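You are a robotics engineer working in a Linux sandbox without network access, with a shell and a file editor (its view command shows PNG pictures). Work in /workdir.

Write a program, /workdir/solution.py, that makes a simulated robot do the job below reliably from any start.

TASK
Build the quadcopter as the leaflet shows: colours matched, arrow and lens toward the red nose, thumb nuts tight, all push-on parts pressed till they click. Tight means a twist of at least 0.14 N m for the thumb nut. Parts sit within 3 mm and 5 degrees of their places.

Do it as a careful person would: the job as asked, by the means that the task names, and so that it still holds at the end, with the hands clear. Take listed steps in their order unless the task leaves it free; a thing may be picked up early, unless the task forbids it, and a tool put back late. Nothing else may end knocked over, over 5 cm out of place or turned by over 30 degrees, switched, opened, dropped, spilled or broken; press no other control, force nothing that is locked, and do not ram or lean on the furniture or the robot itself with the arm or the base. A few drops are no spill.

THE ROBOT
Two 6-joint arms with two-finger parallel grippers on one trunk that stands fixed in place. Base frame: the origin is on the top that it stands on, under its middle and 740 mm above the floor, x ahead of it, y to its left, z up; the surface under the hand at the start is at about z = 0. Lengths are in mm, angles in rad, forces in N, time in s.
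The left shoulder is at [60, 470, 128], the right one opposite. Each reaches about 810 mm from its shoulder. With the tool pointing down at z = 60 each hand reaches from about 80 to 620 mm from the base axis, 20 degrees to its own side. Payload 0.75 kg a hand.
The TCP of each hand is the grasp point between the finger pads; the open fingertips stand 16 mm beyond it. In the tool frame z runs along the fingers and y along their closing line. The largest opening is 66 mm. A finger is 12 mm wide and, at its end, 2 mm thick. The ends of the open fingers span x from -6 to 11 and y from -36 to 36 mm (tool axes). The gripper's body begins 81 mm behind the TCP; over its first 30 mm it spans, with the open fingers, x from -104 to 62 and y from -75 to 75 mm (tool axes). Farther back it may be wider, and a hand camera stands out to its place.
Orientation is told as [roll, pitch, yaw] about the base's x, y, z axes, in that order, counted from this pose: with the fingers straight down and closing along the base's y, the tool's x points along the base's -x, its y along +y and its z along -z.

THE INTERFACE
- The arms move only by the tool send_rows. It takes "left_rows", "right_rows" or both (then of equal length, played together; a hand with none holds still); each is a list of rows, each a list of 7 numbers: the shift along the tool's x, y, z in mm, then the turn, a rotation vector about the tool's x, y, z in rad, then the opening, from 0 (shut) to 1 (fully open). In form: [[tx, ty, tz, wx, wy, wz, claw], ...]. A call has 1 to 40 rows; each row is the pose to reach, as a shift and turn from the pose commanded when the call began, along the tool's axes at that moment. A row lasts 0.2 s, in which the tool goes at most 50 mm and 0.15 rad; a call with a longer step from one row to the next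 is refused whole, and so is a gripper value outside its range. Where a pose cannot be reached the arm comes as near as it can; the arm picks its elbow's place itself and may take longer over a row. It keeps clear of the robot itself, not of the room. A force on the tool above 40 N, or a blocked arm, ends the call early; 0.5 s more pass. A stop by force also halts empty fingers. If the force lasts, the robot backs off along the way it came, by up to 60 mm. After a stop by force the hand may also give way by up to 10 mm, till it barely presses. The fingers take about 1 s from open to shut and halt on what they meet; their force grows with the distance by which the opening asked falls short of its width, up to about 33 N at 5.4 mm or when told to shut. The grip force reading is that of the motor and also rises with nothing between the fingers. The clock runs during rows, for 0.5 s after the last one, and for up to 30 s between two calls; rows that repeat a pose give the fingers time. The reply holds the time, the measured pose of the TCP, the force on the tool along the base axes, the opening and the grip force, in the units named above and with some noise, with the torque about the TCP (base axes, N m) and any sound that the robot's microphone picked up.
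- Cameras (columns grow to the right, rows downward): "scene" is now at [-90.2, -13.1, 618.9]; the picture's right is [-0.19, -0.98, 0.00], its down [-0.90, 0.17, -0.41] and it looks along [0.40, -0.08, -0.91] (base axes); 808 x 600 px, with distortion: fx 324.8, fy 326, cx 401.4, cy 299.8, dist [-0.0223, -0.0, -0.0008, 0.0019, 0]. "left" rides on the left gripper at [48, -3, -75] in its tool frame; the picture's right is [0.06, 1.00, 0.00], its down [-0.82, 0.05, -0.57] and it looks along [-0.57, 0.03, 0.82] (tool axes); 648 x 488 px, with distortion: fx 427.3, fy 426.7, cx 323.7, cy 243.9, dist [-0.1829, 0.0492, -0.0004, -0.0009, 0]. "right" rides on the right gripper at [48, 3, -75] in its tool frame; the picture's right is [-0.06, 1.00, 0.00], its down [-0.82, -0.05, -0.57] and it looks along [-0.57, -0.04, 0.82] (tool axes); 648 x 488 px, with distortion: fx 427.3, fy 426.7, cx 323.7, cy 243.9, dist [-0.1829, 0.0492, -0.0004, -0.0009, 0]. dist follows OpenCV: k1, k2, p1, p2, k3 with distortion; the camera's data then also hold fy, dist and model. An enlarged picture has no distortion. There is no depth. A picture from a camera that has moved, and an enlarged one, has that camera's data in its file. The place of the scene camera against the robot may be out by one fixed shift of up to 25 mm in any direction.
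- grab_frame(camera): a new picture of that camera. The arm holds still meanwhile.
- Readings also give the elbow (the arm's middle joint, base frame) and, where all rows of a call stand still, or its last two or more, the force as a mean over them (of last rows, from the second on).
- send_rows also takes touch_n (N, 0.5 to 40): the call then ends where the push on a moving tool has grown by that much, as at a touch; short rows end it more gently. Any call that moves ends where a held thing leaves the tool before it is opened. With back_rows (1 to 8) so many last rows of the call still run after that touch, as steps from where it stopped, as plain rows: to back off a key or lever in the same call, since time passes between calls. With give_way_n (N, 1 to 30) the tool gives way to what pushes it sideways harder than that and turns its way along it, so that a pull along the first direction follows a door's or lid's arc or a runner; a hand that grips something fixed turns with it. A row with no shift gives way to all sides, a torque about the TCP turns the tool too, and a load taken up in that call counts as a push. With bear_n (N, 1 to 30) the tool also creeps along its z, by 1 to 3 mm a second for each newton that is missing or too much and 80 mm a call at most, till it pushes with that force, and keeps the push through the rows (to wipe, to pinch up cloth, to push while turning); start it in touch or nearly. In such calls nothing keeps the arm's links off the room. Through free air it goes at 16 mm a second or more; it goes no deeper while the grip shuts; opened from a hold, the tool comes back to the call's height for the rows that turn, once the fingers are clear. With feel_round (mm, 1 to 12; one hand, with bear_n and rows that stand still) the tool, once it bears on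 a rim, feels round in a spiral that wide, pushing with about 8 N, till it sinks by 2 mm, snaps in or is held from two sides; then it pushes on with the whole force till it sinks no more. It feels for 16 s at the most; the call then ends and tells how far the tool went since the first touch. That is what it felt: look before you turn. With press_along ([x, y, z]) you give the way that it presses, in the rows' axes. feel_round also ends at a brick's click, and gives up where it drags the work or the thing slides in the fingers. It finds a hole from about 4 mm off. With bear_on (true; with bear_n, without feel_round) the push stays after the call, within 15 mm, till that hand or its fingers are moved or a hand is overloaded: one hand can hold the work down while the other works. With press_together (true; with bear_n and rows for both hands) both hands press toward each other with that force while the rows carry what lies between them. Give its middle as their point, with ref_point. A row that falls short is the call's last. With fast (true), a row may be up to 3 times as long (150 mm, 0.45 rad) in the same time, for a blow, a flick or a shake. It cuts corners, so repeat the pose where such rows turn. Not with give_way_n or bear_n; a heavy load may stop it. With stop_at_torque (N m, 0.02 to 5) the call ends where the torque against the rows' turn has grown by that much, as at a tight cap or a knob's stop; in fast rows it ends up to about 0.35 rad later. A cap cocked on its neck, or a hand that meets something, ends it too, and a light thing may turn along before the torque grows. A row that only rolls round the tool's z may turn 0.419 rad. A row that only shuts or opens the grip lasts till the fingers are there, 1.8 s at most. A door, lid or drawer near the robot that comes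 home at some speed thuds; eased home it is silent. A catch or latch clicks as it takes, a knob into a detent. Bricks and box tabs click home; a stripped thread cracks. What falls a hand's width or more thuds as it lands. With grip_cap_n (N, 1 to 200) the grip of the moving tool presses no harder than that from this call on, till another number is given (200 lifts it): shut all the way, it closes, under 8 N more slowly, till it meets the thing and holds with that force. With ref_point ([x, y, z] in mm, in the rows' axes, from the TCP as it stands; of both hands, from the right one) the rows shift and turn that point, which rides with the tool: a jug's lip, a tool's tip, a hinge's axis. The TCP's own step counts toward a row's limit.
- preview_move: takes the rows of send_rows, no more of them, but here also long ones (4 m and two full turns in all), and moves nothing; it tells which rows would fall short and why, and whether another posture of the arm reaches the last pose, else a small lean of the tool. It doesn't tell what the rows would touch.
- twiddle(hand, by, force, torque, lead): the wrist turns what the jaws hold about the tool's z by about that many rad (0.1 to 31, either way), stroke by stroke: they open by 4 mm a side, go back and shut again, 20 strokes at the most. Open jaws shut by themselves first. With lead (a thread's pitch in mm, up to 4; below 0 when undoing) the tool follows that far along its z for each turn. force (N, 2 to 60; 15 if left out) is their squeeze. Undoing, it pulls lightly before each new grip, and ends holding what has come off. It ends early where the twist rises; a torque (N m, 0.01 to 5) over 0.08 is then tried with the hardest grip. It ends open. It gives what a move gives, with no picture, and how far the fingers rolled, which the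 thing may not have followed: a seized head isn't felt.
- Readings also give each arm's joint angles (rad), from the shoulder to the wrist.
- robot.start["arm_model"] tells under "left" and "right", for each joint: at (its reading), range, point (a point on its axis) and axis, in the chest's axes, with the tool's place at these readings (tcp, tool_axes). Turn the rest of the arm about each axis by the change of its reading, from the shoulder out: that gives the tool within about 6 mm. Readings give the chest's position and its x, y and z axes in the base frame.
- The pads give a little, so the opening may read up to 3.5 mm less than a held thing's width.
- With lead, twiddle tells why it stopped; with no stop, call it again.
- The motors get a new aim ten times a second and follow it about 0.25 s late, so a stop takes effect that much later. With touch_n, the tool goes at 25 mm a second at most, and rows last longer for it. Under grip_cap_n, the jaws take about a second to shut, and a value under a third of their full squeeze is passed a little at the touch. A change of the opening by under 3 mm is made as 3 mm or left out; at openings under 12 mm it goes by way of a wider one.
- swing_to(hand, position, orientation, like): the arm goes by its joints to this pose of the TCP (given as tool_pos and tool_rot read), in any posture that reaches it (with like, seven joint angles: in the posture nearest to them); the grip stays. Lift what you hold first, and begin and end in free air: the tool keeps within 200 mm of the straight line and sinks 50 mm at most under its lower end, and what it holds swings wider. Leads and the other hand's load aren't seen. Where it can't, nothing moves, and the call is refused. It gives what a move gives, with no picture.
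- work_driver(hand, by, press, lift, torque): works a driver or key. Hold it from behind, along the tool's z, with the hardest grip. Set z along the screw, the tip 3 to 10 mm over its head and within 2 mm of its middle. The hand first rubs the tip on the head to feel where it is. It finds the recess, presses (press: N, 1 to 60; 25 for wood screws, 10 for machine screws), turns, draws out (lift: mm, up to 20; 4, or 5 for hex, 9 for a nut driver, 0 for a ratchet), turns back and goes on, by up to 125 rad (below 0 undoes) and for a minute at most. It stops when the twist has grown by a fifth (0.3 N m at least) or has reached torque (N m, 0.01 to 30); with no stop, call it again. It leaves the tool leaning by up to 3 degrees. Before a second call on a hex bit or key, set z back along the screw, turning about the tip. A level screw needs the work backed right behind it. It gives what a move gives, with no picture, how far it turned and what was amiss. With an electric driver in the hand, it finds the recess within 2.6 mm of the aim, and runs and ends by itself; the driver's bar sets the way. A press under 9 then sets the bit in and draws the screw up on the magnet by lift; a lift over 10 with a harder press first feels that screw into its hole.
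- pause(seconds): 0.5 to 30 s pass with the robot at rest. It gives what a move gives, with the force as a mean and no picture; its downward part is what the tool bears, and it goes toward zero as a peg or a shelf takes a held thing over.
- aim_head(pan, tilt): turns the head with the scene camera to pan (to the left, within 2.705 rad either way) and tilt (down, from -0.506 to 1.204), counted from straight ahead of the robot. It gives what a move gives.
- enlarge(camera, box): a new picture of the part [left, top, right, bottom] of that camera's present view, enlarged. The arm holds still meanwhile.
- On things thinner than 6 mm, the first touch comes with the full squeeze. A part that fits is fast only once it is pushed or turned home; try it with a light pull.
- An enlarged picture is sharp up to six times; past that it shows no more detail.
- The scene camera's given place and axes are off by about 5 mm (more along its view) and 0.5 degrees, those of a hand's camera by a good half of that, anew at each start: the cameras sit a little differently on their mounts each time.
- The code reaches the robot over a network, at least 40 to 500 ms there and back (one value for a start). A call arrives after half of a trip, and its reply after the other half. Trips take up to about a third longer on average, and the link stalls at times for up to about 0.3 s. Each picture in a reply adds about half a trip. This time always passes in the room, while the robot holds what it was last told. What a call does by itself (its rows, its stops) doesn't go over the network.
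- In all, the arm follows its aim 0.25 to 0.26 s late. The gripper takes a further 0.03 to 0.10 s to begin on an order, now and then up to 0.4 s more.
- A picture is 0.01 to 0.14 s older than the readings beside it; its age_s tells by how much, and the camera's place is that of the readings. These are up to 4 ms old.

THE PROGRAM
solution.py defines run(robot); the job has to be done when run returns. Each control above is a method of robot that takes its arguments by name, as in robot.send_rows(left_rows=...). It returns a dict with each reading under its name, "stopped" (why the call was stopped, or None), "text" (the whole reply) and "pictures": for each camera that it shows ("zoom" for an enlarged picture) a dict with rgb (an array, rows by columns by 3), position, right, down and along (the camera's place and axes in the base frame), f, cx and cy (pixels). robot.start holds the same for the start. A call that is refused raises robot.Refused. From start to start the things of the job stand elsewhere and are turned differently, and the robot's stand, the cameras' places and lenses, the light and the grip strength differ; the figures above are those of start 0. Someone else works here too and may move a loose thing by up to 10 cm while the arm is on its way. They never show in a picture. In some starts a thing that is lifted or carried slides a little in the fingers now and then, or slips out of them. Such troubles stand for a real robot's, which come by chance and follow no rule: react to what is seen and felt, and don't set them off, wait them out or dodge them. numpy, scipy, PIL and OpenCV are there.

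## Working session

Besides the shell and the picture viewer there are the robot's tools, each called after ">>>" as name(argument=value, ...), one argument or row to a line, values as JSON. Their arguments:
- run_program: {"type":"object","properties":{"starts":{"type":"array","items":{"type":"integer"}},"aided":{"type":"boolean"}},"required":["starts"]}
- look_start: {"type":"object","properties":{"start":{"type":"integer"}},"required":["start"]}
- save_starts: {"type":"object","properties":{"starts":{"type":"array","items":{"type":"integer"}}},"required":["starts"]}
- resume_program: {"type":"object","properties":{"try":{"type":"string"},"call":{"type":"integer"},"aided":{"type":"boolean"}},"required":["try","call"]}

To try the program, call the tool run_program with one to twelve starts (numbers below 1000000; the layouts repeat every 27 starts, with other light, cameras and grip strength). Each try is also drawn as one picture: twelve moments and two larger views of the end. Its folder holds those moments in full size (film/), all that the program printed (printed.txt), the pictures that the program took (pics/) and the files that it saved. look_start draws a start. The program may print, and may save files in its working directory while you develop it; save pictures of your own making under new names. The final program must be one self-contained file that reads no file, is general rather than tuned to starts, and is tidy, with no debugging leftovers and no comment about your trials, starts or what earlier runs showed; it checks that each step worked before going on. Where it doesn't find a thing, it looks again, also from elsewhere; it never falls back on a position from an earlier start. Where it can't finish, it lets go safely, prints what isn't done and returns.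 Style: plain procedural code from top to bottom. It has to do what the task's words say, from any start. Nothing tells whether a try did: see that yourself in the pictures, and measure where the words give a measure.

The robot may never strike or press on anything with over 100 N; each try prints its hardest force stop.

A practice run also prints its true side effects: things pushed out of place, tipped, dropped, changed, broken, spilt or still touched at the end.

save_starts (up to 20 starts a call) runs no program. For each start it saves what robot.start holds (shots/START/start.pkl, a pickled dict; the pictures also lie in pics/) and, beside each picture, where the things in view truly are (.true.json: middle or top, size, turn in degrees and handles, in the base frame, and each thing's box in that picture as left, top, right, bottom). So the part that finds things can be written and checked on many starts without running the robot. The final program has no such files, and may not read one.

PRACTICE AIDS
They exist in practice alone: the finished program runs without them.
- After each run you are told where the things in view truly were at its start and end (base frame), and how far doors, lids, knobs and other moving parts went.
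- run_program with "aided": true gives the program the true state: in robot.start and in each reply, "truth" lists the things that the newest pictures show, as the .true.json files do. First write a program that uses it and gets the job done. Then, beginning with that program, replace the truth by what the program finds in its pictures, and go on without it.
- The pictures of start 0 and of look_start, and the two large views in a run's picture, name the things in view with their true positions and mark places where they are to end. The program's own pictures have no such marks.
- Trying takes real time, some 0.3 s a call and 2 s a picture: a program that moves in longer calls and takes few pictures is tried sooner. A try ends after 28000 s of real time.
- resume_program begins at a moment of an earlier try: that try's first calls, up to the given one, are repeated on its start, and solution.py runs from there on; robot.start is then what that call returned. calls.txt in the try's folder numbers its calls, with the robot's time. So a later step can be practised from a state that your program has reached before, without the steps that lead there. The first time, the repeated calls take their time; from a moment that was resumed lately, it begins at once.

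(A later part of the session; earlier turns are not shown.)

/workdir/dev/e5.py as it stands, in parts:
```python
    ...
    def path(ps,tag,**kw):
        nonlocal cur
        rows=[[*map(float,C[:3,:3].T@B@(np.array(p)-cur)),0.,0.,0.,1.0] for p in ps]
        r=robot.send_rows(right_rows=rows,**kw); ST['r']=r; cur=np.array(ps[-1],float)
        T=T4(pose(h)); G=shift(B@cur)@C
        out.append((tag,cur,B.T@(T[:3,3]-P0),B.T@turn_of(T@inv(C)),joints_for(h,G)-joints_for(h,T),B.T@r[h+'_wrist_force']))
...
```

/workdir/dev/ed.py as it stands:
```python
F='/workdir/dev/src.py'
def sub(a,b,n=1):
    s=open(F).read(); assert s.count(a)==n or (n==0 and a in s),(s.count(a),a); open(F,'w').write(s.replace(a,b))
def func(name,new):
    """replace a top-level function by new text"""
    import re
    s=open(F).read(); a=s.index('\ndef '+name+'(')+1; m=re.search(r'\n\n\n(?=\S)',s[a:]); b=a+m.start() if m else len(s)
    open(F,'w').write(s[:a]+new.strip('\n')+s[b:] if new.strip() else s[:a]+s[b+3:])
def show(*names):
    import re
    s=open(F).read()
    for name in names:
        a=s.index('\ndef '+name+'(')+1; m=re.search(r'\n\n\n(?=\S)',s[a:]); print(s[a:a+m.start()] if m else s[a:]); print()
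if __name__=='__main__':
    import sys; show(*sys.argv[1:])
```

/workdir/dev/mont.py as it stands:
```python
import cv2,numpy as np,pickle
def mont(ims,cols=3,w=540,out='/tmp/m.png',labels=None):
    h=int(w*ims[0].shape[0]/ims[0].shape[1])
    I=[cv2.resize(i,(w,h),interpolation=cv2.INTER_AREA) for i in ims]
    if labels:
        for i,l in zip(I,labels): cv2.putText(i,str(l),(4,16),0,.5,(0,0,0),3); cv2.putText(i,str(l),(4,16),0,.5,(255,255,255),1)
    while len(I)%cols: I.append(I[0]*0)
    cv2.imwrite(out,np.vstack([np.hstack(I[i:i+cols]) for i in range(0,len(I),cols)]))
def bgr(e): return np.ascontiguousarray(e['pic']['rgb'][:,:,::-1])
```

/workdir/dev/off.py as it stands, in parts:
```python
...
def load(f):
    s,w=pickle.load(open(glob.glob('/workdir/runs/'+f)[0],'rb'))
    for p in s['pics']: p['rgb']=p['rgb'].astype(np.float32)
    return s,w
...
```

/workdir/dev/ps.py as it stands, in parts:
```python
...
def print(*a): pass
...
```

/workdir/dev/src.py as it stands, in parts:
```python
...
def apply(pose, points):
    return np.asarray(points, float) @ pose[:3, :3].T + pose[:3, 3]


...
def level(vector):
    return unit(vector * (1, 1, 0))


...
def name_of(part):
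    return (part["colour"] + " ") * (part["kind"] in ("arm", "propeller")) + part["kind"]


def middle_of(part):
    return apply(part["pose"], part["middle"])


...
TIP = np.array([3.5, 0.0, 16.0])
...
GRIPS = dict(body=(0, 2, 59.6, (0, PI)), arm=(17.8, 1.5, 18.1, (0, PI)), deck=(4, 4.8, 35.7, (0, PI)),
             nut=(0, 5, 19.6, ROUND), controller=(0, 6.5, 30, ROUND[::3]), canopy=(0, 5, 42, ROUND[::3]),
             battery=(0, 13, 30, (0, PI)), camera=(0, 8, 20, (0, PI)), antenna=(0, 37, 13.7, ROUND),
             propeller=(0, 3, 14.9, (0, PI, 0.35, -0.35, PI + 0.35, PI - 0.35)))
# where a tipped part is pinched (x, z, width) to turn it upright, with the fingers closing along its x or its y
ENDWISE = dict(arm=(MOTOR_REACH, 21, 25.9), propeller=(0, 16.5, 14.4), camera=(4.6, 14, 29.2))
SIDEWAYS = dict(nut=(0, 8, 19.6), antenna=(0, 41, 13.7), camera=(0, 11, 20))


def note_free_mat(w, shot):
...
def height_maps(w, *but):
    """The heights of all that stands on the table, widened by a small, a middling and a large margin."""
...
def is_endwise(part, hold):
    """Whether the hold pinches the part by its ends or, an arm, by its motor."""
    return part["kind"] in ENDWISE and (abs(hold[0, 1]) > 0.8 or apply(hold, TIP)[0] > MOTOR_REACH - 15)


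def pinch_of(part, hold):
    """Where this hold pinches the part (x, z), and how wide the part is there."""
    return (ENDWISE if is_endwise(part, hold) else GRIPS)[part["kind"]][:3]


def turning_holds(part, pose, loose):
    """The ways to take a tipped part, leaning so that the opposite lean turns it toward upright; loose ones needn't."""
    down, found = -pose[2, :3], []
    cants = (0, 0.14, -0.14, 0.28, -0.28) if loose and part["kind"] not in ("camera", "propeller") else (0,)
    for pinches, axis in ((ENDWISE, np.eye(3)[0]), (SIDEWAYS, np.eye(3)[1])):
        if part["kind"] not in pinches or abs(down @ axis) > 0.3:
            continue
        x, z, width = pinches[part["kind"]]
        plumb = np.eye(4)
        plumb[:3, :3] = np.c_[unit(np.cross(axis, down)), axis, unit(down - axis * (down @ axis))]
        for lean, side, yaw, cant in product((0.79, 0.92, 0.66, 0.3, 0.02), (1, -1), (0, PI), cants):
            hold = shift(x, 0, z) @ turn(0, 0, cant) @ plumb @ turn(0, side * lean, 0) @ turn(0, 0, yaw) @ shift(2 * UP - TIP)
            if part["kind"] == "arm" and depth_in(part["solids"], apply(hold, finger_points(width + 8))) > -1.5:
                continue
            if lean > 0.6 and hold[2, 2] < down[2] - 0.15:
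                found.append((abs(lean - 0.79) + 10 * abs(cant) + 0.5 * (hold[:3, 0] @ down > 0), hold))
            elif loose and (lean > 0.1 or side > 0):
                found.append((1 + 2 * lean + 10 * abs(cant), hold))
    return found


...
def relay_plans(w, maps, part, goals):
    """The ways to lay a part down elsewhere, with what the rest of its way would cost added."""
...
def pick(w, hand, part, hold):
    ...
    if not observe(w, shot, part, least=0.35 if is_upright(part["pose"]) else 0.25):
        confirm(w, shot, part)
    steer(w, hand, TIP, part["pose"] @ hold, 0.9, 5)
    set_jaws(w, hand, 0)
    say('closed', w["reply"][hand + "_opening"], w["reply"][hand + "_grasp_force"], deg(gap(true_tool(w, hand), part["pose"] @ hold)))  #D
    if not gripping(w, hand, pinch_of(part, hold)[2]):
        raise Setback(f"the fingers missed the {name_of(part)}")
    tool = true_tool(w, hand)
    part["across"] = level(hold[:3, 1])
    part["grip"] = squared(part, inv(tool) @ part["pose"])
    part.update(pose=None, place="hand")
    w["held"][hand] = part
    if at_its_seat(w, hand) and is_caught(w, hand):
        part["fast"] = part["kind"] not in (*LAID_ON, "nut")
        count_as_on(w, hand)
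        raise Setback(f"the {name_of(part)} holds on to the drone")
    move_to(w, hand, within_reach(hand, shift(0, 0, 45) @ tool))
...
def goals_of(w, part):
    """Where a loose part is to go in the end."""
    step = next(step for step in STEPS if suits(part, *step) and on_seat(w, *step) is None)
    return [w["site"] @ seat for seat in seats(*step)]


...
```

>>> run_program(
  starts=[1,2,3,5,6,9,10,12,14,16,20,23],
  aided=true,
)

```text
start 1: the program ran to its end; ended at 567 s after 306 calls; force stops 0; side effects: none; picture: runs/059_start1/film.png
truly, at the start (base frame, mm): drone body middle [352.0, -26.0, 15.0], turned -50.0 degrees; motor arm middle [79.0, 130.0, 19.0], turned 115.0 degrees; motor arm middle [104.0, 274.0, 19.0], turned 86.0 degrees; motor arm middle [234.0, 259.0, 19.0], turned 62.0 degrees; motor arm middle [345.0, 328.0, 19.0], turned 56.0 degrees; top deck middle [284.0, 494.0, 7.0], turned -38.0 degrees; flight controller middle [196.0, -76.0, 7.0], turned -46.0 degrees; canopy middle [305.0, 102.0, 12.0], turned 135.0 degrees; battery pack middle [220.0, -264.0, 13.0], turned -51.0 degrees; drone camera middle [220.0, -188.0, 11.0], turned -21.0 degrees; antenna middle [304.0, 178.0, 8.0], turned -121.0 degrees; propeller middle [360.0, -151.0, 9.0], turned 156.0 degrees; propeller middle [383.0, -439.0, 9.0], turned 142.0 degrees; propeller middle [498.0, -220.0, 9.0], turned -175.0 degrees; propeller middle [494.0, -328.0, 9.0], turned -160.0 degrees; thumb nut middle [77.0, -48.0, 7.0], turned 154.0 degrees
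truly, at the end (base frame, mm): drone body middle [352.0, -26.0, 15.0], turned -50.0 degrees; motor arm middle [79.0, 130.0, 19.0], turned 115.0 degrees; motor arm middle [389.0, 230.0, 19.0], turned 2.0 degrees; motor arm middle [454.0, 392.0, 19.0], turned -136.0 degrees; motor arm middle [363.0, 243.0, 12.0], turned 33.0 degrees; top deck middle [284.0, 494.0, 7.0], turned -38.0 degrees; flight controller middle [196.0, -76.0, 7.0], turned -46.0 degrees; canopy middle [305.0, 102.0, 12.0], turned 135.0 degrees; battery pack middle [220.0, -264.0, 13.0], turned -51.0 degrees; drone camera middle [220.0, -188.0, 11.0], turned -21.0 degrees; antenna middle [304.0, 178.0, 8.0], turned -121.0 degrees; propeller middle [360.0, -151.0, 9.0], turned 156.0 degrees; propeller middle [383.0, -439.0, 9.0], turned 142.0 degrees; propeller middle [498.0, -220.0, 9.0], turned -175.0 degrees; propeller middle [494.0, -328.0, 9.0], turned -160.0 degrees; thumb nut middle [77.0, -48.0, 7.0], turned 154.0 degrees
Not done: arm, arm, arm, arm, deck, nut, nut, nut, nut, controller, canopy, battery, camera, antenna, propeller, propeller, propeller, propeller

start 2: the program ran to its end; ended at 1015 s after 569 calls; force stops 0; side effects: none; picture: runs/059_start2/film.png
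truly, at the start (base frame, mm): drone body middle [241.0, 65.0, 15.0], turned 85.0 degrees; motor arm middle [187.0, 228.0, 19.0], turned 56.0 degrees; motor arm middle [260.0, 350.0, 19.0], turned 94.0 degrees; motor arm middle [386.0, 152.0, 19.0], turned 118.0 degrees; motor arm middle [373.0, 395.0, 19.0], turned 106.0 degrees; top deck middle [526.0, 269.0, 7.0], turned -78.0 degrees; flight controller middle [440.0, -226.0, 7.0], turned 171.0 degrees; canopy middle [495.0, -159.0, 12.0], turned 60.0 degrees; battery pack middle [282.0, -355.0, 13.0], turned 117.0 degrees; drone camera middle [217.0, -310.0, 11.0], turned -178.0 degrees; antenna middle [276.0, 226.0, 8.0], turned 139.0 degrees; propeller middle [417.0, -98.0, 9.0], turned -102.0 degrees; propeller middle [484.0, -390.0, 9.0], turned 3.0 degrees; propeller middle [471.0, 7.0, 9.0], turned 140.0 degrees; propeller middle [300.0, -161.0, 9.0], turned -70.0 degrees; thumb nut middle [320.0, -36.0, 7.0], turned 15.0 degrees
truly, at the end (base frame, mm): drone body middle [242.0, 62.0, 15.0], turned 87.0 degrees; motor arm middle [136.0, 221.0, 19.0], turned 90.0 degrees; motor arm middle [295.0, 320.0, 19.0], turned 45.0 degrees; motor arm middle [392.0, 180.0, 19.0], turned 2.0 degrees; motor arm middle [454.0, 379.0, 19.0], turned 0.0 degrees; top deck middle [526.0, 269.0, 7.0], turned -78.0 degrees; flight controller middle [440.0, -226.0, 7.0], turned 171.0 degrees; canopy middle [495.0, -159.0, 12.0], turned 60.0 degrees; battery pack middle [282.0, -355.0, 13.0], turned 117.0 degrees; drone camera middle [217.0, -310.0, 11.0], turned -178.0 degrees; antenna middle [276.0, 226.0, 8.0], turned 139.0 degrees; propeller middle [421.0, -111.0, 8.0], turned -137.0 degrees; propeller middle [484.0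, -390.0, 9.0], turned 3.0 degrees; propeller middle [504.0, -56.0, 8.0], turned 160.0 degrees; propeller middle [300.0, -161.0, 9.0], turned -70.0 degrees; thumb nut middle [320.0, -36.0, 7.0], turned 15.0 degrees
Not done: arm, arm, arm, arm, deck, nut, nut, nut, nut, controller, canopy, battery, camera, antenna, propeller, propeller, propeller, propeller

start 3: the program ran to its end; ended at 353 s after 225 calls; force stops 0; side effects: none; picture: runs/059_start3/film.png
truly, at the start (base frame, mm): drone body middle [225.0, 38.0, 15.0], turned 42.0 degrees; motor arm middle [202.0, 180.0, 19.0], turned 113.0 degrees; motor arm middle [229.0, 308.0, 19.0], turned 89.0 degrees; motor arm middle [290.0, 207.0, 19.0], turned 72.0 degrees; motor arm middle [324.0, 371.0, 19.0], turned 93.0 degrees; top deck middle [438.0, 190.0, 7.0], turned -147.0 degrees; flight controller middle [489.0, -46.0, 7.0], turned 134.0 degrees; canopy middle [352.0, -90.0, 12.0], turned -158.0 degrees; battery pack middle [398.0, -353.0, 13.0], turned 134.0 degrees; propeller middle [393.0, -264.0, 9.0], turned 124.0 degrees; propeller middle [270.0, -360.0, 9.0], turned -36.0 degrees; propeller middle [398.0, -468.0, 9.0], turned -75.0 degrees; thumb nut middle [284.0, -133.0, 7.0], turned 174.0 degrees; thumb nut middle [341.0, 28.0, 7.0], turned -51.0 degrees; thumb nut middle [560.0, -327.0, 7.0], turned 27.0 degrees; thumb nut middle [345.0, -19.0, 7.0], turned 53.0 degrees
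truly, at the end (base frame, mm): drone body middle [225.0, 37.0, 15.0], turned 42.0 degrees; motor arm middle [320.0, 88.0, 12.0], turned 64.0 degrees; motor arm middle [217.0, 118.0, 17.0], turned -35.0 degrees; motor arm middle [324.0, 371.0, 19.0], turned 93.0 degrees; top deck middle [438.0, 190.0, 7.0], turned -147.0 degrees; canopy middle [352.0, -90.0, 12.0], turned -158.0 degrees; battery pack middle [398.0, -353.0, 13.0], turned 134.0 degrees; propeller middle [393.0, -264.0, 9.0], turned 124.0 degrees; propeller middle [270.0, -360.0, 9.0], turned -36.0 degrees; propeller middle [398.0, -468.0, 9.0], turned -75.0 degrees; thumb nut middle [560.0, -327.0, 7.0], turned 27.0 degrees
Not done: arm, arm, arm, arm, deck, nut, nut, nut, nut, controller, canopy, battery, camera, antenna, propeller, propeller, propeller, propeller

start 5: the program ran to its end; ended at 704 s after 421 calls; force stops 0; side effects: none; picture: runs/059_start5/film.png
truly, at the start (base frame, mm): drone body middle [237.0, -91.0, 15.0], turned 45.0 degrees; motor arm middle [141.0, 107.0, 19.0], turned 118.0 degrees; motor arm middle [105.0, 271.0, 19.0], turned 51.0 degrees; motor arm middle [210.0, 221.0, 19.0], turned 93.0 degrees; motor arm middle [328.0, 345.0, 19.0], turned 123.0 degrees; top deck middle [396.0, 145.0, 7.0], turned 137.0 degrees; flight controller middle [400.0, -2.0, 7.0], turned -59.0 degrees; canopy middle [307.0, -502.0, 12.0], turned 0.0 degrees; battery pack middle [243.0, -403.0, 13.0], turned 128.0 degrees; drone camera middle [178.0, -398.0, 11.0], turned -6.0 degrees; antenna middle [211.0, 80.0, 8.0], turned 128.0 degrees; propeller middle [429.0, -238.0, 9.0], turned -31.0 degrees; propeller middle [496.0, -340.0, 9.0], turned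 105.0 degrees; propeller middle [215.0, -317.0, 9.0], turned 31.0 degrees; propeller middle [397.0, -128.0, 9.0], turned -151.0 degrees; thumb nut middle [335.0, -232.0, 7.0], turned -135.0 degrees
truly, at the end (base frame, mm): drone body middle [253.0, -172.0, 15.0], turned 29.0 degrees; motor arm middle [150.0, 201.0, 19.0], turned 1.0 degrees; motor arm middle [449.0, 304.0, 19.0], turned 135.0 degrees; motor arm middle [208.0, 69.0, 12.0], turned -51.0 degrees; motor arm middle [330.0, 265.0, 19.0], turned 0.0 degrees; top deck middle [396.0, 145.0, 7.0], turned 137.0 degrees; flight controller middle [400.0, -2.0, 7.0], turned -59.0 degrees; canopy middle [307.0, -502.0, 12.0], turned 0.0 degrees; battery pack middle [243.0, -403.0, 13.0], turned 128.0 degrees; drone camera middle [178.0, -398.0, 11.0], turned -6.0 degrees; antenna middle [48.0, -50.0, 8.0], turned -136.0 degrees; propeller middle [429.0, -238.0, 9.0], turned -31.0 degrees; propeller middle [496.0, -340.0, 9.0], turned 105.0 degrees; propeller middle [215.0, -317.0, 9.0], turned 31.0 degrees; propeller middle [397.0, -128.0, 9.0], turned -151.0 degrees; thumb nut middle [335.0, -232.0, 7.0], turned -135.0 degrees
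Not done: arm, arm, arm, arm, deck, nut, nut, nut, nut, controller, canopy, battery, camera, antenna, propeller, propeller, propeller, propeller

start 6: the program ran to its end; ended at 734 s after 510 calls; force stops 0; side effects: none; picture: runs/059_start6/film.png
truly, at the start (base frame, mm): drone body middle [212.0, 16.0, 15.0], turned -85.0 degrees; motor arm middle [233.0, 154.0, 19.0], turned 109.0 degrees; motor arm middle [233.0, 271.0, 19.0], turned 72.0 degrees; motor arm middle [424.0, 152.0, 19.0], turned 57.0 degrees; motor arm middle [292.0, 193.0, 19.0], turned 87.0 degrees; top deck middle [462.0, 294.0, 7.0], turned -74.0 degrees; flight controller middle [370.0, 10.0, 7.0], turned 137.0 degrees; canopy middle [411.0, -189.0, 12.0], turned -28.0 degrees; battery pack middle [128.0, -91.0, 13.0], turned -59.0 degrees; drone camera middle [273.0, -497.0, 11.0], turned -66.0 degrees; antenna middle [152.0, 147.0, 8.0], turned -19.0 degrees; propeller middle [215.0, -313.0, 9.0], turned 119.0 degrees; propeller middle [283.0, -170.0, 9.0], turned -122.0 degrees; propeller middle [315.0, -305.0, 9.0], turned 63.0 degrees; propeller middle [423.0, -548.0, 9.0], turned -36.0 degrees; thumb nut middle [312.0, -43.0, 7.0], turned 44.0 degrees
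truly, at the end (base frame, mm): drone body middle [212.0, 16.0, 15.0], turned -85.0 degrees; motor arm middle [207.0, 256.0, 19.0], turned -2.0 degrees; motor arm middle [333.0, 376.0, 19.0], turned 135.0 degrees; motor arm middle [390.0, 157.0, 19.0], turned 0.0 degrees; motor arm middle [249.0, 158.0, 19.0], turned 0.0 degrees; top deck middle [462.0, 294.0, 7.0], turned -74.0 degrees; flight controller middle [370.0, 10.0, 7.0], turned 137.0 degrees; canopy middle [411.0, -189.0, 12.0], turned -28.0 degrees; battery pack middle [128.0, -91.0, 13.0], turned -59.0 degrees; drone camera middle [273.0, -497.0, 11.0], turned -66.0 degrees; antenna middle [152.0, 147.0, 8.0], turned -19.0 degrees; propeller middle [215.0, -313.0, 9.0], turned 119.0 degrees; propeller middle [283.0, -170.0, 9.0], turned -122.0 degrees; propeller middle [315.0, -305.0, 9.0], turned 63.0 degrees; propeller middle [423.0, -548.0, 9.0], turned -36.0 degrees; thumb nut middle [217.0, -114.0, 7.0], turned -96.0 degrees
Not done: arm, arm, arm, arm, deck, nut, nut, nut, nut, controller, canopy, battery, camera, antenna, propeller, propeller, propeller, propeller

start 9: the program ran to its end; ended at 527 s after 372 calls; force stops 0; side effects: none; picture: runs/059_start9/film.png
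truly, at the start (base frame, mm): drone body middle [332.0, 91.0, 15.0], turned -95.0 degrees; motor arm middle [316.0, 237.0, 19.0], turned 104.0 degrees; top deck middle [424.0, 288.0, 7.0], turned -161.0 degrees; flight controller middle [373.0, -32.0, 7.0], turned 170.0 degrees; battery pack middle [346.0, -321.0, 13.0], turned 126.0 degrees; drone camera middle [305.0, -104.0, 11.0], turned -120.0 degrees; propeller middle [427.0, -115.0, 9.0], turned -101.0 degrees; propeller middle [283.0, -422.0, 9.0], turned 77.0 degrees; propeller middle [493.0, -244.0, 9.0], turned -95.0 degrees; thumb nut middle [469.0, 95.0, 7.0], turned 38.0 degrees; thumb nut middle [452.0, -275.0, 7.0], turned 158.0 degrees; thumb nut middle [394.0, -267.0, 7.0], turned -12.0 degrees; quadcopter leaflet middle [614.0, 49.0, 133.0], turned -91.0 degrees
truly, at the end (base frame, mm): drone body middle [332.0, 91.0, 15.0], turned -95.0 degrees; motor arm middle [173.0, 239.0, 19.0], turned 0.0 degrees; motor arm middle [217.0, 373.0, 19.0], turned 87.0 degrees; top deck middle [424.0, 288.0, 7.0], turned -161.0 degrees; canopy middle [519.0, -396.0, 12.0], turned -75.0 degrees; battery pack middle [346.0, -321.0, 13.0], turned 126.0 degrees; propeller middle [283.0, -422.0, 9.0], turned 77.0 degrees; thumb nut middle [452.0, -275.0, 7.0], turned 158.0 degrees; thumb nut middle [394.0, -267.0, 7.0], turned -12.0 degrees
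Not done: arm, arm, arm, arm, deck, nut, nut, nut, nut, controller, canopy, battery, camera, antenna, propeller, propeller, propeller, propeller

start 10: the program ran to its end; ended at 851 s after 490 calls; force stops 0; side effects: none; picture: runs/059_start10/film.png
truly, at the start (base frame, mm): drone body middle [294.0, -59.0, 15.0], turned -9.0 degrees; motor arm middle [222.0, 131.0, 19.0], turned 109.0 degrees; motor arm middle [228.0, 254.0, 19.0], turned 115.0 degrees; motor arm middle [399.0, 94.0, 19.0], turned 101.0 degrees; motor arm middle [319.0, 315.0, 19.0], turned 110.0 degrees; top deck middle [455.0, 350.0, 7.0], turned -151.0 degrees; flight controller middle [48.0, -228.0, 7.0], turned 27.0 degrees; canopy middle [349.0, -578.0, 12.0], turned 22.0 degrees; battery pack middle [445.0, -190.0, 13.0], turned 7.0 degrees; drone camera middle [132.0, -312.0, 11.0], turned 47.0 degrees; propeller middle [414.0, -86.0, 9.0], turned -155.0 degrees; propeller middle [485.0, -339.0, 9.0], turned -107.0 degrees; propeller middle [504.0, 46.0, 9.0], turned -89.0 degrees; propeller middle [219.0, -470.0, 9.0], turned 143.0 degrees; quadcopter leaflet middle [642.0, -45.0, 133.0], turned -92.0 degrees
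truly, at the end (base frame, mm): drone body middle [294.0, -59.0, 15.0], turned -9.0 degrees; motor arm middle [329.0, -338.0, 19.0], turned 0.0 degrees; motor arm middle [429.0, 219.0, 19.0], turned 179.0 degrees; motor arm middle [399.0, 93.0, 19.0], turned 101.0 degrees; motor arm middle [310.0, 177.0, 19.0], turned 0.0 degrees; top deck middle [455.0, 350.0, 7.0], turned -151.0 degrees; flight controller middle [48.0, -228.0, 7.0], turned 27.0 degrees; canopy middle [349.0, -578.0, 12.0], turned 22.0 degrees; battery pack middle [445.0, -190.0, 13.0], turned 7.0 degrees; drone camera middle [132.0, -312.0, 11.0], turned 47.0 degrees; propeller middle [414.0, -86.0, 9.0], turned -155.0 degrees; propeller middle [485.0, -339.0, 9.0], turned -107.0 degrees; propeller middle [504.0, 46.0, 9.0], turned -89.0 degrees; propeller middle [219.0, -470.0, 9.0], turned 143.0 degrees; thumb nut middle [288.0, -258.0, 7.0], turned 178.0 degrees; thumb nut middle [299.0, -438.0, 7.0], turned -125.0 degrees
Not done: arm, arm, arm, arm, deck, nut, nut, nut, nut, controller, canopy, battery, camera, antenna, propeller, propeller, propeller, propeller

start 12: the program ran to its end; ended at 685 s after 475 calls; force stops 0; side effects: none; picture: runs/059_start12/film.png
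truly, at the start (base frame, mm): drone body middle [298.0, -19.0, 15.0], turned -4.0 degrees; motor arm middle [231.0, 262.0, 19.0], turned 76.0 degrees; motor arm middle [261.0, 378.0, 19.0], turned 95.0 degrees; motor arm middle [342.0, 220.0, 19.0], turned 108.0 degrees; motor arm middle [348.0, 383.0, 19.0], turned 83.0 degrees; top deck middle [481.0, 304.0, 7.0], turned -84.0 degrees; flight controller middle [270.0, 177.0, 7.0], turned 121.0 degrees; canopy middle [450.0, -213.0, 12.0], turned -56.0 degrees; battery pack middle [158.0, -308.0, 13.0], turned 179.0 degrees; drone camera middle [281.0, -277.0, 11.0], turned 120.0 degrees; antenna middle [297.0, 482.0, 8.0], turned 162.0 degrees; propeller middle [418.0, 14.0, 9.0], turned -106.0 degrees; propeller middle [415.0, -367.0, 9.0], turned 177.0 degrees; propeller middle [321.0, -147.0, 9.0], turned -49.0 degrees; propeller middle [510.0, -373.0, 9.0], turned 66.0 degrees; thumb nut middle [161.0, -365.0, 7.0], turned 23.0 degrees
truly, at the end (base frame, mm): drone body middle [298.0, -19.0, 15.0], turned -4.0 degrees; motor arm middle [111.0, 214.0, 19.0], turned 0.0 degrees; motor arm middle [230.0, 276.0, 19.0], turned -1.0 degrees; motor arm middle [106.0, -184.0, 19.0], turned 134.0 degrees; motor arm middle [353.0, 391.0, 19.0], turned 44.0 degrees; top deck middle [481.0, 304.0, 7.0], turned -84.0 degrees; flight controller middle [270.0, 177.0, 7.0], turned 121.0 degrees; canopy middle [450.0, -213.0, 12.0], turned -56.0 degrees; battery pack middle [158.0, -308.0, 13.0], turned 179.0 degrees; drone camera middle [281.0, -277.0, 11.0], turned 120.0 degrees; antenna middle [297.0, 482.0, 8.0], turned 162.0 degrees; propeller middle [418.0, 14.0, 9.0], turned -106.0 degrees; propeller middle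 [415.0, -367.0, 9.0], turned 177.0 degrees; propeller middle [321.0, -147.0, 9.0], turned -49.0 degrees; propeller middle [510.0, -373.0, 9.0], turned 66.0 degrees; thumb nut middle [161.0, -365.0, 7.0], turned 23.0 degrees
Not done: arm, arm, arm, arm, deck, nut, nut, nut, nut, controller, canopy, battery, camera, antenna, propeller, propeller, propeller, propeller

start 14: the program ran to its end; ended at 591 s after 422 calls; force stops 0; side effects: none; picture: runs/059_start14/film.png
truly, at the start (base frame, mm): drone body middle [304.0, -41.0, 15.0], turned 10.0 degrees; motor arm middle [167.0, 207.0, 19.0], turned 99.0 degrees; motor arm middle [168.0, 342.0, 19.0], turned 53.0 degrees; motor arm middle [326.0, 216.0, 19.0], turned 117.0 degrees; motor arm middle [270.0, 377.0, 19.0], turned 88.0 degrees; top deck middle [389.0, 378.0, 7.0], turned -8.0 degrees; flight controller middle [154.0, 124.0, 7.0], turned -131.0 degrees; canopy middle [135.0, 31.0, 12.0], turned 179.0 degrees; battery pack middle [144.0, -222.0, 13.0], turned -87.0 degrees; drone camera middle [487.0, -179.0, 11.0], turned 125.0 degrees; antenna middle [281.0, 454.0, 8.0], turned 98.0 degrees; propeller middle [146.0, -87.0, 9.0], turned -113.0 degrees; propeller middle [272.0, -244.0, 9.0], turned 33.0 degrees; propeller middle [445.0, -5.0, 9.0], turned -141.0 degrees; propeller middle [647.0, -303.0, 9.0], turned 49.0 degrees; thumb nut middle [488.0, 151.0, 7.0], turned 155.0 degrees
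truly, at the end (base frame, mm): drone body middle [304.0, -41.0, 15.0], turned 10.0 degrees; motor arm middle [108.0, 220.0, 19.0], turned 179.0 degrees; motor arm middle [168.0, 342.0, 19.0], turned 53.0 degrees; motor arm middle [406.0, 198.0, 19.0], turned 0.0 degrees; motor arm middle [267.0, 299.0, 19.0], turned 0.0 degrees; top deck middle [389.0, 378.0, 7.0], turned -8.0 degrees; flight controller middle [152.0, 119.0, 7.0], turned -140.0 degrees; canopy middle [135.0, 31.0, 12.0], turned 179.0 degrees; battery pack middle [144.0, -222.0, 13.0], turned -87.0 degrees; drone camera middle [487.0, -179.0, 11.0], turned 125.0 degrees; antenna middle [281.0, 454.0, 8.0], turned 98.0 degrees; propeller middle [146.0, -87.0, 9.0], turned -113.0 degrees; propeller middle [272.0, -244.0, 9.0], turned 33.0 degrees; propeller middle [445.0, -5.0, 9.0], turned -141.0 degrees; propeller middle [647.0, -303.0, 9.0], turned 49.0 degrees; thumb nut middle [488.0, 151.0, 7.0], turned 155.0 degrees
Not done: arm, arm, arm, arm, deck, nut, nut, nut, nut, controller, canopy, battery, camera, antenna, propeller, propeller, propeller, propeller

start 16: the program ran to its end; ended at 380 s after 221 calls; force stops 0; side effects: none; picture: runs/059_start16/film.png
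truly, at the start (base frame, mm): drone body middle [404.0, 0.0, 15.0], turned 164.0 degrees; motor arm middle [259.0, 138.0, 19.0], turned 82.0 degrees; motor arm middle [373.0, 276.0, 19.0], turned 90.0 degrees; motor arm middle [362.0, 160.0, 19.0], turned 68.0 degrees; motor arm middle [280.0, 291.0, 19.0], turned 66.0 degrees; top deck middle [510.0, 255.0, 7.0], turned 145.0 degrees; flight controller middle [199.0, -347.0, 7.0], turned 68.0 degrees; canopy middle [80.0, -128.0, 12.0], turned -146.0 degrees; battery pack middle [284.0, -2.0, 13.0], turned 172.0 degrees; drone camera middle [186.0, -207.0, 11.0], turned 15.0 degrees; propeller middle [331.0, -383.0, 9.0], turned -150.0 degrees; propeller middle [373.0, -196.0, 9.0], turned 161.0 degrees; propeller middle [490.0, -312.0, 9.0], turned -73.0 degrees; propeller middle [614.0, -347.0, 9.0], turned -25.0 degrees; thumb nut middle [365.0, -143.0, 7.0], turned 73.0 degrees; thumb nut middle [434.0, -292.0, 7.0], turned 144.0 degrees
truly, at the end (base frame, mm): drone body middle [404.0, 0.0, 15.0], turned 164.0 degrees; motor arm middle [259.0, 138.0, 19.0], turned 82.0 degrees; motor arm middle [388.0, 294.0, 19.0], turned 0.0 degrees; motor arm middle [362.0, 160.0, 19.0], turned 68.0 degrees; motor arm middle [65.0, 310.0, 12.0], turned 66.0 degrees; top deck middle [510.0, 255.0, 7.0], turned 145.0 degrees; flight controller middle [199.0, -347.0, 7.0], turned 68.0 degrees; canopy middle [80.0, -128.0, 12.0], turned -146.0 degrees; battery pack middle [284.0, -2.0, 13.0], turned 172.0 degrees; drone camera middle [186.0, -207.0, 11.0], turned 15.0 degrees; antenna middle [92.0, 71.0, 8.0], turned 75.0 degrees; propeller middle [331.0, -383.0, 9.0], turned -150.0 degrees; propeller middle [373.0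, -196.0, 9.0], turned 161.0 degrees; propeller middle [490.0, -312.0, 9.0], turned -73.0 degrees; propeller middle [614.0, -347.0, 9.0], turned -25.0 degrees; thumb nut middle [365.0, -143.0, 7.0], turned 73.0 degrees
Not done: arm, arm, arm, arm, deck, nut, nut, nut, nut, controller, canopy, battery, camera, antenna, propeller, propeller, propeller, propeller

start 20: the program ran to its end; ended at 595 s after 347 calls; force stops 2, the hardest at 51 N; side effects: qc arm3 is still touched; qc arm4 is still touched; picture: runs/059_start20/film.png
truly, at the start (base frame, mm): drone body middle [323.0, 6.0, 15.0], turned -158.0 degrees; motor arm middle [144.0, 153.0, 19.0], turned 68.0 degrees; motor arm middle [180.0, 291.0, 19.0], turned 108.0 degrees; motor arm middle [420.0, 169.0, 19.0], turned 55.0 degrees; motor arm middle [294.0, 279.0, 19.0], turned 74.0 degrees; top deck middle [478.0, 384.0, 7.0], turned 151.0 degrees; flight controller middle [328.0, -163.0, 7.0], turned 161.0 degrees; canopy middle [198.0, -127.0, 12.0], turned -172.0 degrees; battery pack middle [439.0, -23.0, 13.0], turned 26.0 degrees; drone camera middle [224.0, -376.0, 11.0], turned -102.0 degrees; propeller middle [101.0, -231.0, 9.0], turned -15.0 degrees; propeller middle [382.0, -367.0, 9.0], turned 23.0 degrees; propeller middle [422.0, -206.0, 9.0], turned 65.0 degrees; propeller middle [580.0, -387.0, 9.0], turned -62.0 degrees; thumb nut middle [329.0, 191.0, 7.0], turned 81.0 degrees; thumb nut middle [293.0, -428.0, 7.0], turned 152.0 degrees
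truly, at the end (base frame, mm): drone body middle [323.0, 6.0, 15.0], turned -158.0 degrees; motor arm middle [232.0, -237.0, 19.0], turned 0.0 degrees; motor arm middle [180.0, 291.0, 19.0], turned 108.0 degrees; motor arm middle [288.0, 278.0, 34.0], turned 45.0 degrees; motor arm middle [270.0, 314.0, 12.0], turned 83.0 degrees; flight controller middle [328.0, -163.0, 7.0], turned 161.0 degrees; canopy middle [198.0, -127.0, 12.0], turned -172.0 degrees; battery pack middle [439.0, -23.0, 13.0], turned 26.0 degrees; drone camera middle [224.0, -376.0, 11.0], turned -102.0 degrees; antenna middle [235.0, 162.0, 8.0], turned 108.0 degrees; propeller middle [101.0, -231.0, 9.0], turned -15.0 degrees; propeller middle [382.0, -367.0, 9.0], turned 23.0 degrees; propeller middle [422.0, -206.0, 9.0], turned 65.0 degrees; propeller middle [580.0, -387.0, 9.0], turned -62.0 degrees; thumb nut middle [329.0, 191.0, 7.0], turned 81.0 degrees; thumb nut middle [293.0, -428.0, 7.0], turned 152.0 degrees
the left hand met something
Not done: arm, arm, arm, arm, deck, nut, nut, nut, nut, controller, canopy, battery, camera, antenna, propeller, propeller, propeller, propeller

start 23: the program ran to its end; ended at 610 s after 436 calls; force stops 0; side effects: none; picture: runs/059_start23/film.png
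truly, at the start (base frame, mm): drone body middle [333.0, -66.0, 15.0], turned 2.0 degrees; motor arm middle [220.0, 169.0, 19.0], turned 56.0 degrees; motor arm middle [255.0, 317.0, 19.0], turned 88.0 degrees; motor arm middle [426.0, 170.0, 19.0], turned 79.0 degrees; motor arm middle [352.0, 211.0, 19.0], turned 73.0 degrees; top deck middle [458.0, 25.0, 7.0], turned 0.0 degrees; flight controller middle [225.0, 26.0, 7.0], turned -111.0 degrees; battery pack middle [271.0, -341.0, 13.0], turned 143.0 degrees; drone camera middle [531.0, -275.0, 11.0], turned -83.0 degrees; propeller middle [142.0, -208.0, 9.0], turned -80.0 degrees; propeller middle [441.0, -291.0, 9.0], turned 84.0 degrees; propeller middle [361.0, -236.0, 9.0], turned 31.0 degrees; propeller middle [497.0, -413.0, 9.0], turned 67.0 degrees; thumb nut middle [275.0, -417.0, 7.0], turned -35.0 degrees; thumb nut middle [304.0, -504.0, 7.0], turned 93.0 degrees; thumb nut middle [340.0, -355.0, 7.0], turned -61.0 degrees
truly, at the end (base frame, mm): drone body middle [333.0, -66.0, 15.0], turned 2.0 degrees; motor arm middle [111.0, 218.0, 19.0], turned 89.0 degrees; motor arm middle [332.0, 378.0, 19.0], turned 0.0 degrees; motor arm middle [252.0, 297.0, 19.0], turned 135.0 degrees; motor arm middle [252.0, 199.0, 19.0], turned 0.0 degrees; top deck middle [458.0, 25.0, 7.0], turned 0.0 degrees; flight controller middle [223.0, 26.0, 7.0], turned -108.0 degrees; canopy middle [427.0, -111.0, 12.0], turned 28.0 degrees; battery pack middle [271.0, -341.0, 13.0], turned 143.0 degrees; propeller middle [142.0, -208.0, 9.0], turned -80.0 degrees; propeller middle [441.0, -291.0, 9.0], turned 84.0 degrees; propeller middle [361.0, -236.0, 9.0], turned 31.0 degrees; propeller middle [497.0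, -413.0, 9.0], turned 67.0 degrees; thumb nut middle [304.0, -504.0, 7.0], turned 93.0 degrees; thumb nut middle [340.0, -355.0, 7.0], turned -61.0 degrees
Not done: arm, arm, arm, arm, deck, nut, nut, nut, nut, controller, canopy, battery, camera, antenna, propeller, propeller, propeller, propeller
```

```bash
cd /workdir/dev; python ds.py 059; grep -h 'MOTOR' ../runs/059*/dbg.txt | cut -c1-120 | head -50 | grep -c done; grep -h 'MOTOR [0-9]' ../runs/059*/dbg.txt | wc -l
```

```text
== arm 62 first tilt [6, 6, 93, '?', 93, 93, 93, 93, 93, 93, 93, 6, 6, 93, 6, 40, 40, 93, 6, 93, 93, 40, 93, 93, 93, 6, 6, 93, 93, 93, 6, 6, 93, 6, 93, 94, 93, 93, 6, 93, 93, 40, 93, 93, 93, 93, 64, 93, 6, 93, 93, 6, 40, 6, 40, 93, 40, 94, 40, 6, 93, 6]
    059_start1 211 304 FAIL z 64 lean 10 [] ['seen on the table', 'seen on the table', 'seen on the table']
    059_start16 214 219 FAIL z 153 lean 0 [(93, 93), (93, 93), (93, 93), (93, 93), (93, 93), (93, 93)] ['move the purple arm', 'move the purple arm', 'move the purple arm', 'move the purple arm', 'move the purple arm']
    059_start2 250 315  z 143 lean 10 [(0, 6), (93, 93), (8, 6)] ['out of the fingers']
    059_start20 50 123  z 142 lean 10 [(92, 94), (94, 94), (92, 93), (8, 6)] ['arm leans on something']
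    059_start20 198 333 FAIL z 147 lean 0 [(95, 93), (95, 93), (93, 94), (0, 18), (18, 18)] ['not where it was', 'seen on the table', 'arm leans on something', 'otherwise than it did', 'arm leans on something']
    059_start23 191 237  z 143 lean 0 [(93, 93), (93, 93), (8, 6)] ['arm leans on something']
    059_start3 103 175  z 147 lean 0 [(35, 93), (93, 93), (93, 93), (0, 6)] ['otherwise than it did']
    059_start3 218 223 FAIL z 148 lean 0 [(97, 64), (97, 64), (97, 64), (97, 64), (97, 64), (97, 64)] ['to move the body', 'to move the body', 'to move the body', 'to move the body', 'to move the body']
    059_start5 252 311  z 149 lean 0 [(94, 93), (0, 6), (8, 6)] ['out in the fingers']
    059_start5 327 420 FAIL z 64 lean 0 [(0, 6), (95, 93), (94, 93), (94, 93), (94, 93), (94, 93)] ['out of the fingers', 'move the orange arm', 'move the orange arm', 'move the orange arm', 'move the orange arm']
    059_start6 106 167  z 62 lean 10 [(0, 6), (40, 6), (0, 6), (0, 6)] ['out of the fingers', 'otherwise than it did']
    059_start6 300 364  z 63 lean 10 [(93, 93), (0, 6), (8, 6)] ['out in the fingers']
    059_start6 383 445  z 64 lean 10 [(39, 40), (0, 14), (8, 6)] ['out of the fingers']
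    059_start6 463 508  z 150 lean 0 [(95, 94), (94, 94), (0, 6)] ['arm leans on something']
    059_start9 104 146  z 63 lean 10 [(37, 6), (8, 6), (8, 6)] ['otherwise than it did']
14
14
```

```bash
cd /workdir/dev; for s in 2 5 6; do echo == $s; grep -h '=====\|SETBACK\|TEXT\|closed\|grip \|DROPPED' ../runs/059_start$s/dbg.txt | grep -B4 -A1 'fingers' | cut -c1-190; done
```

```text
== 2
[259] ===== carry orange arm 44.6 left [450.05  49.07  18.87] [377.51 160.  ] pinch x 17.8
[273] closed 17.3 32.9 [-0.37 -0.33  0.96 -0.16  0.17 -0.09]
[276] grip orange arm q 0.51 1 change [-0.52 -0.15  1.33 -0.11 -0.9   0.03] open 17.0
[277] send_rows TEXT stopped in row 5 (left hand): the held thing left the tool; the commanded pose is now the measured one ['stopped in row 5 (left hand): the held thing left the tool; the 
[277] SETBACK the orange arm slipped out of the fingers
[284] ===== carry orange arm 10.1 left [390.71 -57.97  12.1 ] [432.97 137.03] pinch x 62.0
== 5
[252] ##### DROPPED purple arm [373.58 336.61 148.65] lean 0.0
[257] ===== carry purple arm 19.5 left [402.05 251.76  11.55] [346.68 230.25] pinch x 62.55
[273] closed 24.3 32.3 [ 0.03 -0.08  0.74 -0.37 -0.13 -0.1 ]
[276] grip purple arm q 0.05 15 change [  3.22  -0.04   3.45   3.73 -12.29  -2.63] open 21.6
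[276] SETBACK the purple arm is not made out in the fingers
[277] send_rows TEXT stopped in row 1 (left hand): the held thing left the tool; the commanded pose is now the measured one ['stopped in row 1 (left hand): the held thing left the tool; the 
--
[335] ===== carry orange arm 1.5 left [190.87 144.32  18.92] [177.51 200.  ] pinch x 17.8
[349] closed 16.8 33.1 [ 0.25 -0.12  0.6   0.1  -0.03  0.03]
[352] grip orange arm q 0.77 1 change [ 0.17 -0.01  0.52  0.02 -0.81  0.26] open 16.8
[353] send_rows TEXT stopped in row 5 (left hand): the held thing left the tool; the commanded pose is now the measured one ['stopped in row 5 (left hand): the held thing left the tool; the 
[353] SETBACK the orange arm slipped out of the fingers
[358] ===== carry orange arm 10.3 left [139.78 104.44  18.76] [117.51 200.  ] pinch x 17.8
== 6
[106] ##### DROPPED orange arm [423.55 155.09  61.89] lean 9.74
[114] ===== carry orange arm 40.0 left [383.99 135.01  18.9 ] [357.51 160.  ] pinch x 17.8
[126] closed 17.0 30.0 [ 0.52 -0.43  1.1  -0.13 -0.33 -0.29]
[127] send_rows TEXT stopped in row 3 (left hand): the held thing left the tool; the commanded pose is now the measured one ['stopped in row 3 (left hand): the held thing left the tool; the 
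[127] SETBACK the orange arm slipped out of the fingers
[135] ===== carry orange arm 10.5 left [384.19 127.93  18.43] [357.51 160.  ] pinch x 62.0
--
[300] ##### DROPPED purple arm [352.26 398.17  63.37] lean 9.74
[308] ===== carry purple arm 1.6 left [377.21 361.03  11.61] [337.51 400.  ] pinch x 62.0
[322] closed 24.5 30.1 [ 0.97 -0.11  1.09  0.29 -0.05  0.38]
[325] grip purple arm q 0.04 15 change [ 1.66 -0.07 12.39  1.76 12.37  6.71] open 26.2
[325] SETBACK the purple arm is not made out in the fingers
[326] send_rows TEXT stopped in row 1 (left hand): the held thing left the tool; the commanded pose is now the measured one ['stopped in row 1 (left hand): the held thing left the tool; the 
--
[393] ===== carry purple arm 1.7 left [285.44 152.56  18.53] [217.51 160.  ] pinch x 62.0
[407] closed 24.5 29.8 [ 0.04 -0.05  1.88 -0.27 -0.    0.26]
[410] grip purple arm q 0.89 1 change [ 0.54  0.15  0.46 -0.09  0.44 -0.33] open 24.5
[411] send_rows TEXT stopped in row 5 (left hand): the held thing left the tool; the commanded pose is now the measured one ['stopped in row 5 (left hand): the held thing left the tool; the 
[411] SETBACK the purple arm slipped out of the fingers
[417] ===== carry purple arm 11.5 left [276.99  75.64  18.94] [217.51 160.  ] pinch x 17.8
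```

```bash
cd /workdir/dev; cat > /tmp/p.py <<'E'
import sys; sys.path.insert(0,'/workdir/dev')
from ed import *
sub('''# where a tipped part is pinched (x, z, width) to turn it upright, with the fingers closing along its x or its y
''','''# where a tipped part is pinched (x, z, width), with the fingers closing along its x, its y or its z
''')
sub('''camera=(0, 11, 20))
''','''camera=(0, 11, 20))
FLATWISE = dict(arm=(17.8, 4.5, 9.05))
''')
func('pinch_of','''def is_flatwise(hold):
    return abs(hold[2, 1]) > 0.8


def pinch_of(part, hold):
    """Where this hold pinches the part (x, z), and how wide the part is there."""
    return (FLATWISE if is_flatwise(hold) else ENDWISE if is_endwise(part, hold) else GRIPS)[part["kind"]][:3]
''')
sub('''    for pinches, axis in ((ENDWISE, np.eye(3)[0]), (SIDEWAYS, np.eye(3)[1])):''','''    for pinches, axis in zip((ENDWISE, SIDEWAYS, FLATWISE), np.eye(3)):''')
sub('''                found.append((1 + 2 * lean + 10 * abs(cant), hold))''','''                found.append((1 + 2 * lean + 10 * abs(cant) + 2 * is_flatwise(hold), hold))''')
sub('''    part["across"] = level(hold[:3, 1])''','''    part["across"] = np.round(hold[:3, 1]) if is_flatwise(hold) else level(hold[:3, 1])''')
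E
python /tmp/p.py; cat > t70.py <<'E'
from off import *
for run in ('059_start16','059_start3','059_start5','059_start20'):
    f=sorted(glob.glob(f'/workdir/runs/{run}/ck*setback.pkl'))[-1]
    _,w=pickle.load(open(f,'rb'))
    print(run,f[-18:],'body',middle_of(w['body']))
    for p in w['parts']:
        if p['kind']=='arm' and p['pose'] is not None:
            t=time.time(); pl=relay_plans(w,height_maps(w,p),p,goals_of(w,p))
            print('  ',name_of(p),middle_of(p),-p['pose'][2,:3],len(pl),[(round(float(x[0]),1),round(apply(x[2],TIP)[0])) for x in pl[:3]],round(time.time()-t,1))
E
python t70.py; ls ../runs/059_start1 | grep -E '^d02[1-4]'; ls ../runs/059_start5 | grep -E '^d04'; ls ../runs/059_start3 | grep -E '^d02'; grep -h '=====\|SETBACK\|TEXT\|closed\|grip \|####\|STOP' ../runs/059_start20/dbg.txt | awk -F'[][]' '$2>=198' | cut -c1-180
```

```text
059_start16 ck0219_setback.pkl body [406.31   2.35  14.46]
   orange arm [260.99 141.28  18.9 ] [-0.1  0.  -1. ] 40 [(0.0, 18), (0.0, 18), (0.0, 18)] 0.5
   orange arm [365.09 163.54  18.85] [-0.1  0.  -1. ] 40 [(0.0, 18), (0.0, 18), (0.0, 18)] 0.5
   purple arm [390.84 297.35  18.98] [-0.1   0.   -0.99] 40 [(40.0, 18), (40.0, 18), (40.0, 18)] 0.7
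   purple arm [ 66.32 314.79  12.12] [-0.08  1.    0.06] 40 [(18.6, 18), (18.6, 18), (18.6, 18)] 1.0
059_start3 ck0223_setback.pkl body [225.94  35.71  14.51]
   orange arm [218.93 115.02  11.42] [-0.08 -0.99  0.12] 40 [(18.8, 18), (18.8, 18), (18.8, 18)] 1.2
   orange arm [291.8  205.13  18.96] [-0.1  0.  -1. ] 40 [(0.0, 18), (0.0, 18), (0.0, 18)] 0.4
   purple arm [327.04 369.91  18.89] [-0.1  0.  -1. ] 40 [(40.0, 18), (40.0, 18), (40.0, 18)] 0.4
   purple arm [428.98 398.22  18.99] [-0.1   0.   -0.99] 40 [(40.0, 18), (40.0, 18), (40.0, 18)] 0.4
059_start5 ck0420_setback.pkl body [ 250.37 -179.08   14.41]
   orange arm [205.9   65.3   11.92] [-0.09  0.99  0.07] 0 [] 0.1
   orange arm [149.83 198.4   18.98] [-0.1   0.   -0.99] 40 [(4.4, 18), (4.4, 18), (4.4, 18)] 0.4
   purple arm [330.68 260.88  18.95] [-0.1   0.   -0.99] 40 [(1.3, 18), (1.3, 18), (1.3, 18)] 0.4
   purple arm [450.32 299.15  18.96] [-0.1  0.  -1. ] 40 [(1.9, 18), (1.9, 18), (1.9, 18)] 0.4
059_start20 ck0333_setback.pkl body [322.55   2.3   14.57]
   orange arm [ 228.45 -239.92   18.72] [-0.1 -0.  -1. ] 40 [(0.9, 18), (0.9, 18), (0.9, 18)] 0.4
   purple arm [183.1  291.18  18.84] [-0.1  -0.   -0.99] 40 [(0.0, 18), (0.0, 18), (0.0, 18)] 0.4
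d0210_held.jpg
d0219_lookout.jpg
d0221_lookout.jpg
d0223_lookout.jpg
d0225_lookout.jpg
d0227_lookout.jpg
d0229_lookout.jpg
d0234_lookout.jpg
d0236_lookout.jpg
d0238_lookout.jpg
d0240_lookout.jpg
d0242_lookout.jpg
d0244_lookout.jpg
d0249_lookout.jpg
d0406_held.jpg
d0418_down.jpg
d0201_down.jpg
d0204_look1.jpg
d0208_look2.jpg
d0215_held.jpg
d0223_lookout.jpg
[198] ##### DROPPED orange arm [358.4  260.6  147.41] lean 0.0
[204] ##### FOUND orange arm down [-0.06  0.99  0.09] [299.42 305.49  11.16] [([296.0, 307.0, 12.0], 'tilt', 93)]
[204] ===== carry purple arm 8.7 left [297.17 277.19  18.94] [ 77.51 220.  ] pinch x 62.0
[208] SETBACK the purple arm is not where it was
[240] SETBACK the purple arm is not to be seen on the table
[240] ##### FOUND orange arm down [-0.07  0.99  0.08] [300.17 304.89  12.37] [([296.0, 307.0, 12.0], 'tilt', 93)]
[240] ===== carry orange arm 16.1 left [300.17 304.89  12.37] [277.71 261.26] pinch x 62.0
[256] closed 24.4 32.4 [ 0.61  0.08  0.71 -0.17  0.02 -0.06]
[259] grip orange arm q 0.87 1 change [ 0.26  0.14  0.2  -0.21  0.   -0.22] open 24.4
[261] grip orange arm q 0.73 1 change [ 0.05 -0.01 -0.03  0.16 -0.03  0.06] open 24.4
[272] SETBACK the orange arm leans on something
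[274] ##### FOUND orange arm down [0.2  0.98 0.05] [309.89 270.66  19.93] [([305.0, 274.0, 20.0], 'tilt', 94)]
[274] ===== carry orange arm 0.1 left [309.89 270.66  19.93] [312.97 257.03] pinch x 62.0
[290] closed 24.4 32.8 [ 0.45  0.01  0.   -0.08 -1.02 -0.45]
[293] grip orange arm q 0.78 1 change [-0.41  0.18  0.77  0.64 -0.01  0.71] open 24.4
[296] grip orange arm q 0.74 1 change [-0.15  0.01 -0.01  0.23 -0.27  0.12] open 24.4
[307] SETBACK the orange arm lies otherwise than it did
[307] ##### FOUND orange arm down [-0.1 -0.  -1. ] [298.84 284.33  18.94] [([295.0, 286.0, 27.0], 'tilt', 18)]
[307] ===== carry orange arm 0.0 left [298.84 284.33  18.94] [277.51 280.  ] pinch x 17.8
[310] SETBACK the orange arm leans on something
[312] ##### FOUND orange arm down [-0.29 -0.08 -0.95] [298.29 283.98  28.55] [([295.0, 286.0, 27.0], 'tilt', 18)]
[312] ===== carry orange arm 1.5 left [298.29 283.98  28.55] [277.51 280.  ] pinch x 17.8
[324] closed 16.8 32.8 [ 0.48 -0.79 -0.51  0.35  0.2   0.14]
[327] grip orange arm q 0.83 1 change [ 0.01  0.24  0.72  0.02  0.32 -0.68] open 16.8
[330] grip orange arm q 0.81 1 change [ 0.09  0.03  0.   -0.23  0.08  0.13] open 16.8
[333] SETBACK the left hand is held up
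[333] ##### END orange arm setbacks 9 carried 0 FAIL
[337] grip orange arm q 0.56 1 change [ -0.07  -0.17  -5.55   0.22 -14.04   0.65] open 16.8
[340] send_rows TEXT stopped in row 2 (left hand): the force on the tool passed its limit at 42 N (the readings are from after the stop); the commanded pose is now the measured one
[340]    STOP left [269.3, 276.8, 35.6] [-0.056, 0.525, 3.023] [2.1, -4.7, 1.2] [1.056, -0.122, 0.0, 2.541, -0.85, 0.62, -1.506] rows 2
[344] grip orange arm q 0.6 1 change [ 0.17 -0.02 -0.79 -0.04 -2.49  0.16] open 16.8
[347] send_rows TEXT stopped in row 2 (left hand): the force on the tool passed its limit at 51 N (the readings are from after the stop); the commanded pose is now the measured one
[347]    STOP left [274.2, 262.2, 34.6] [-0.05, 0.573, -2.466] [-1.8, 3.7, 1.2] [1.124, 0.15, 0.0, 2.213, -0.627, 1.075, -0.939] rows 2
```

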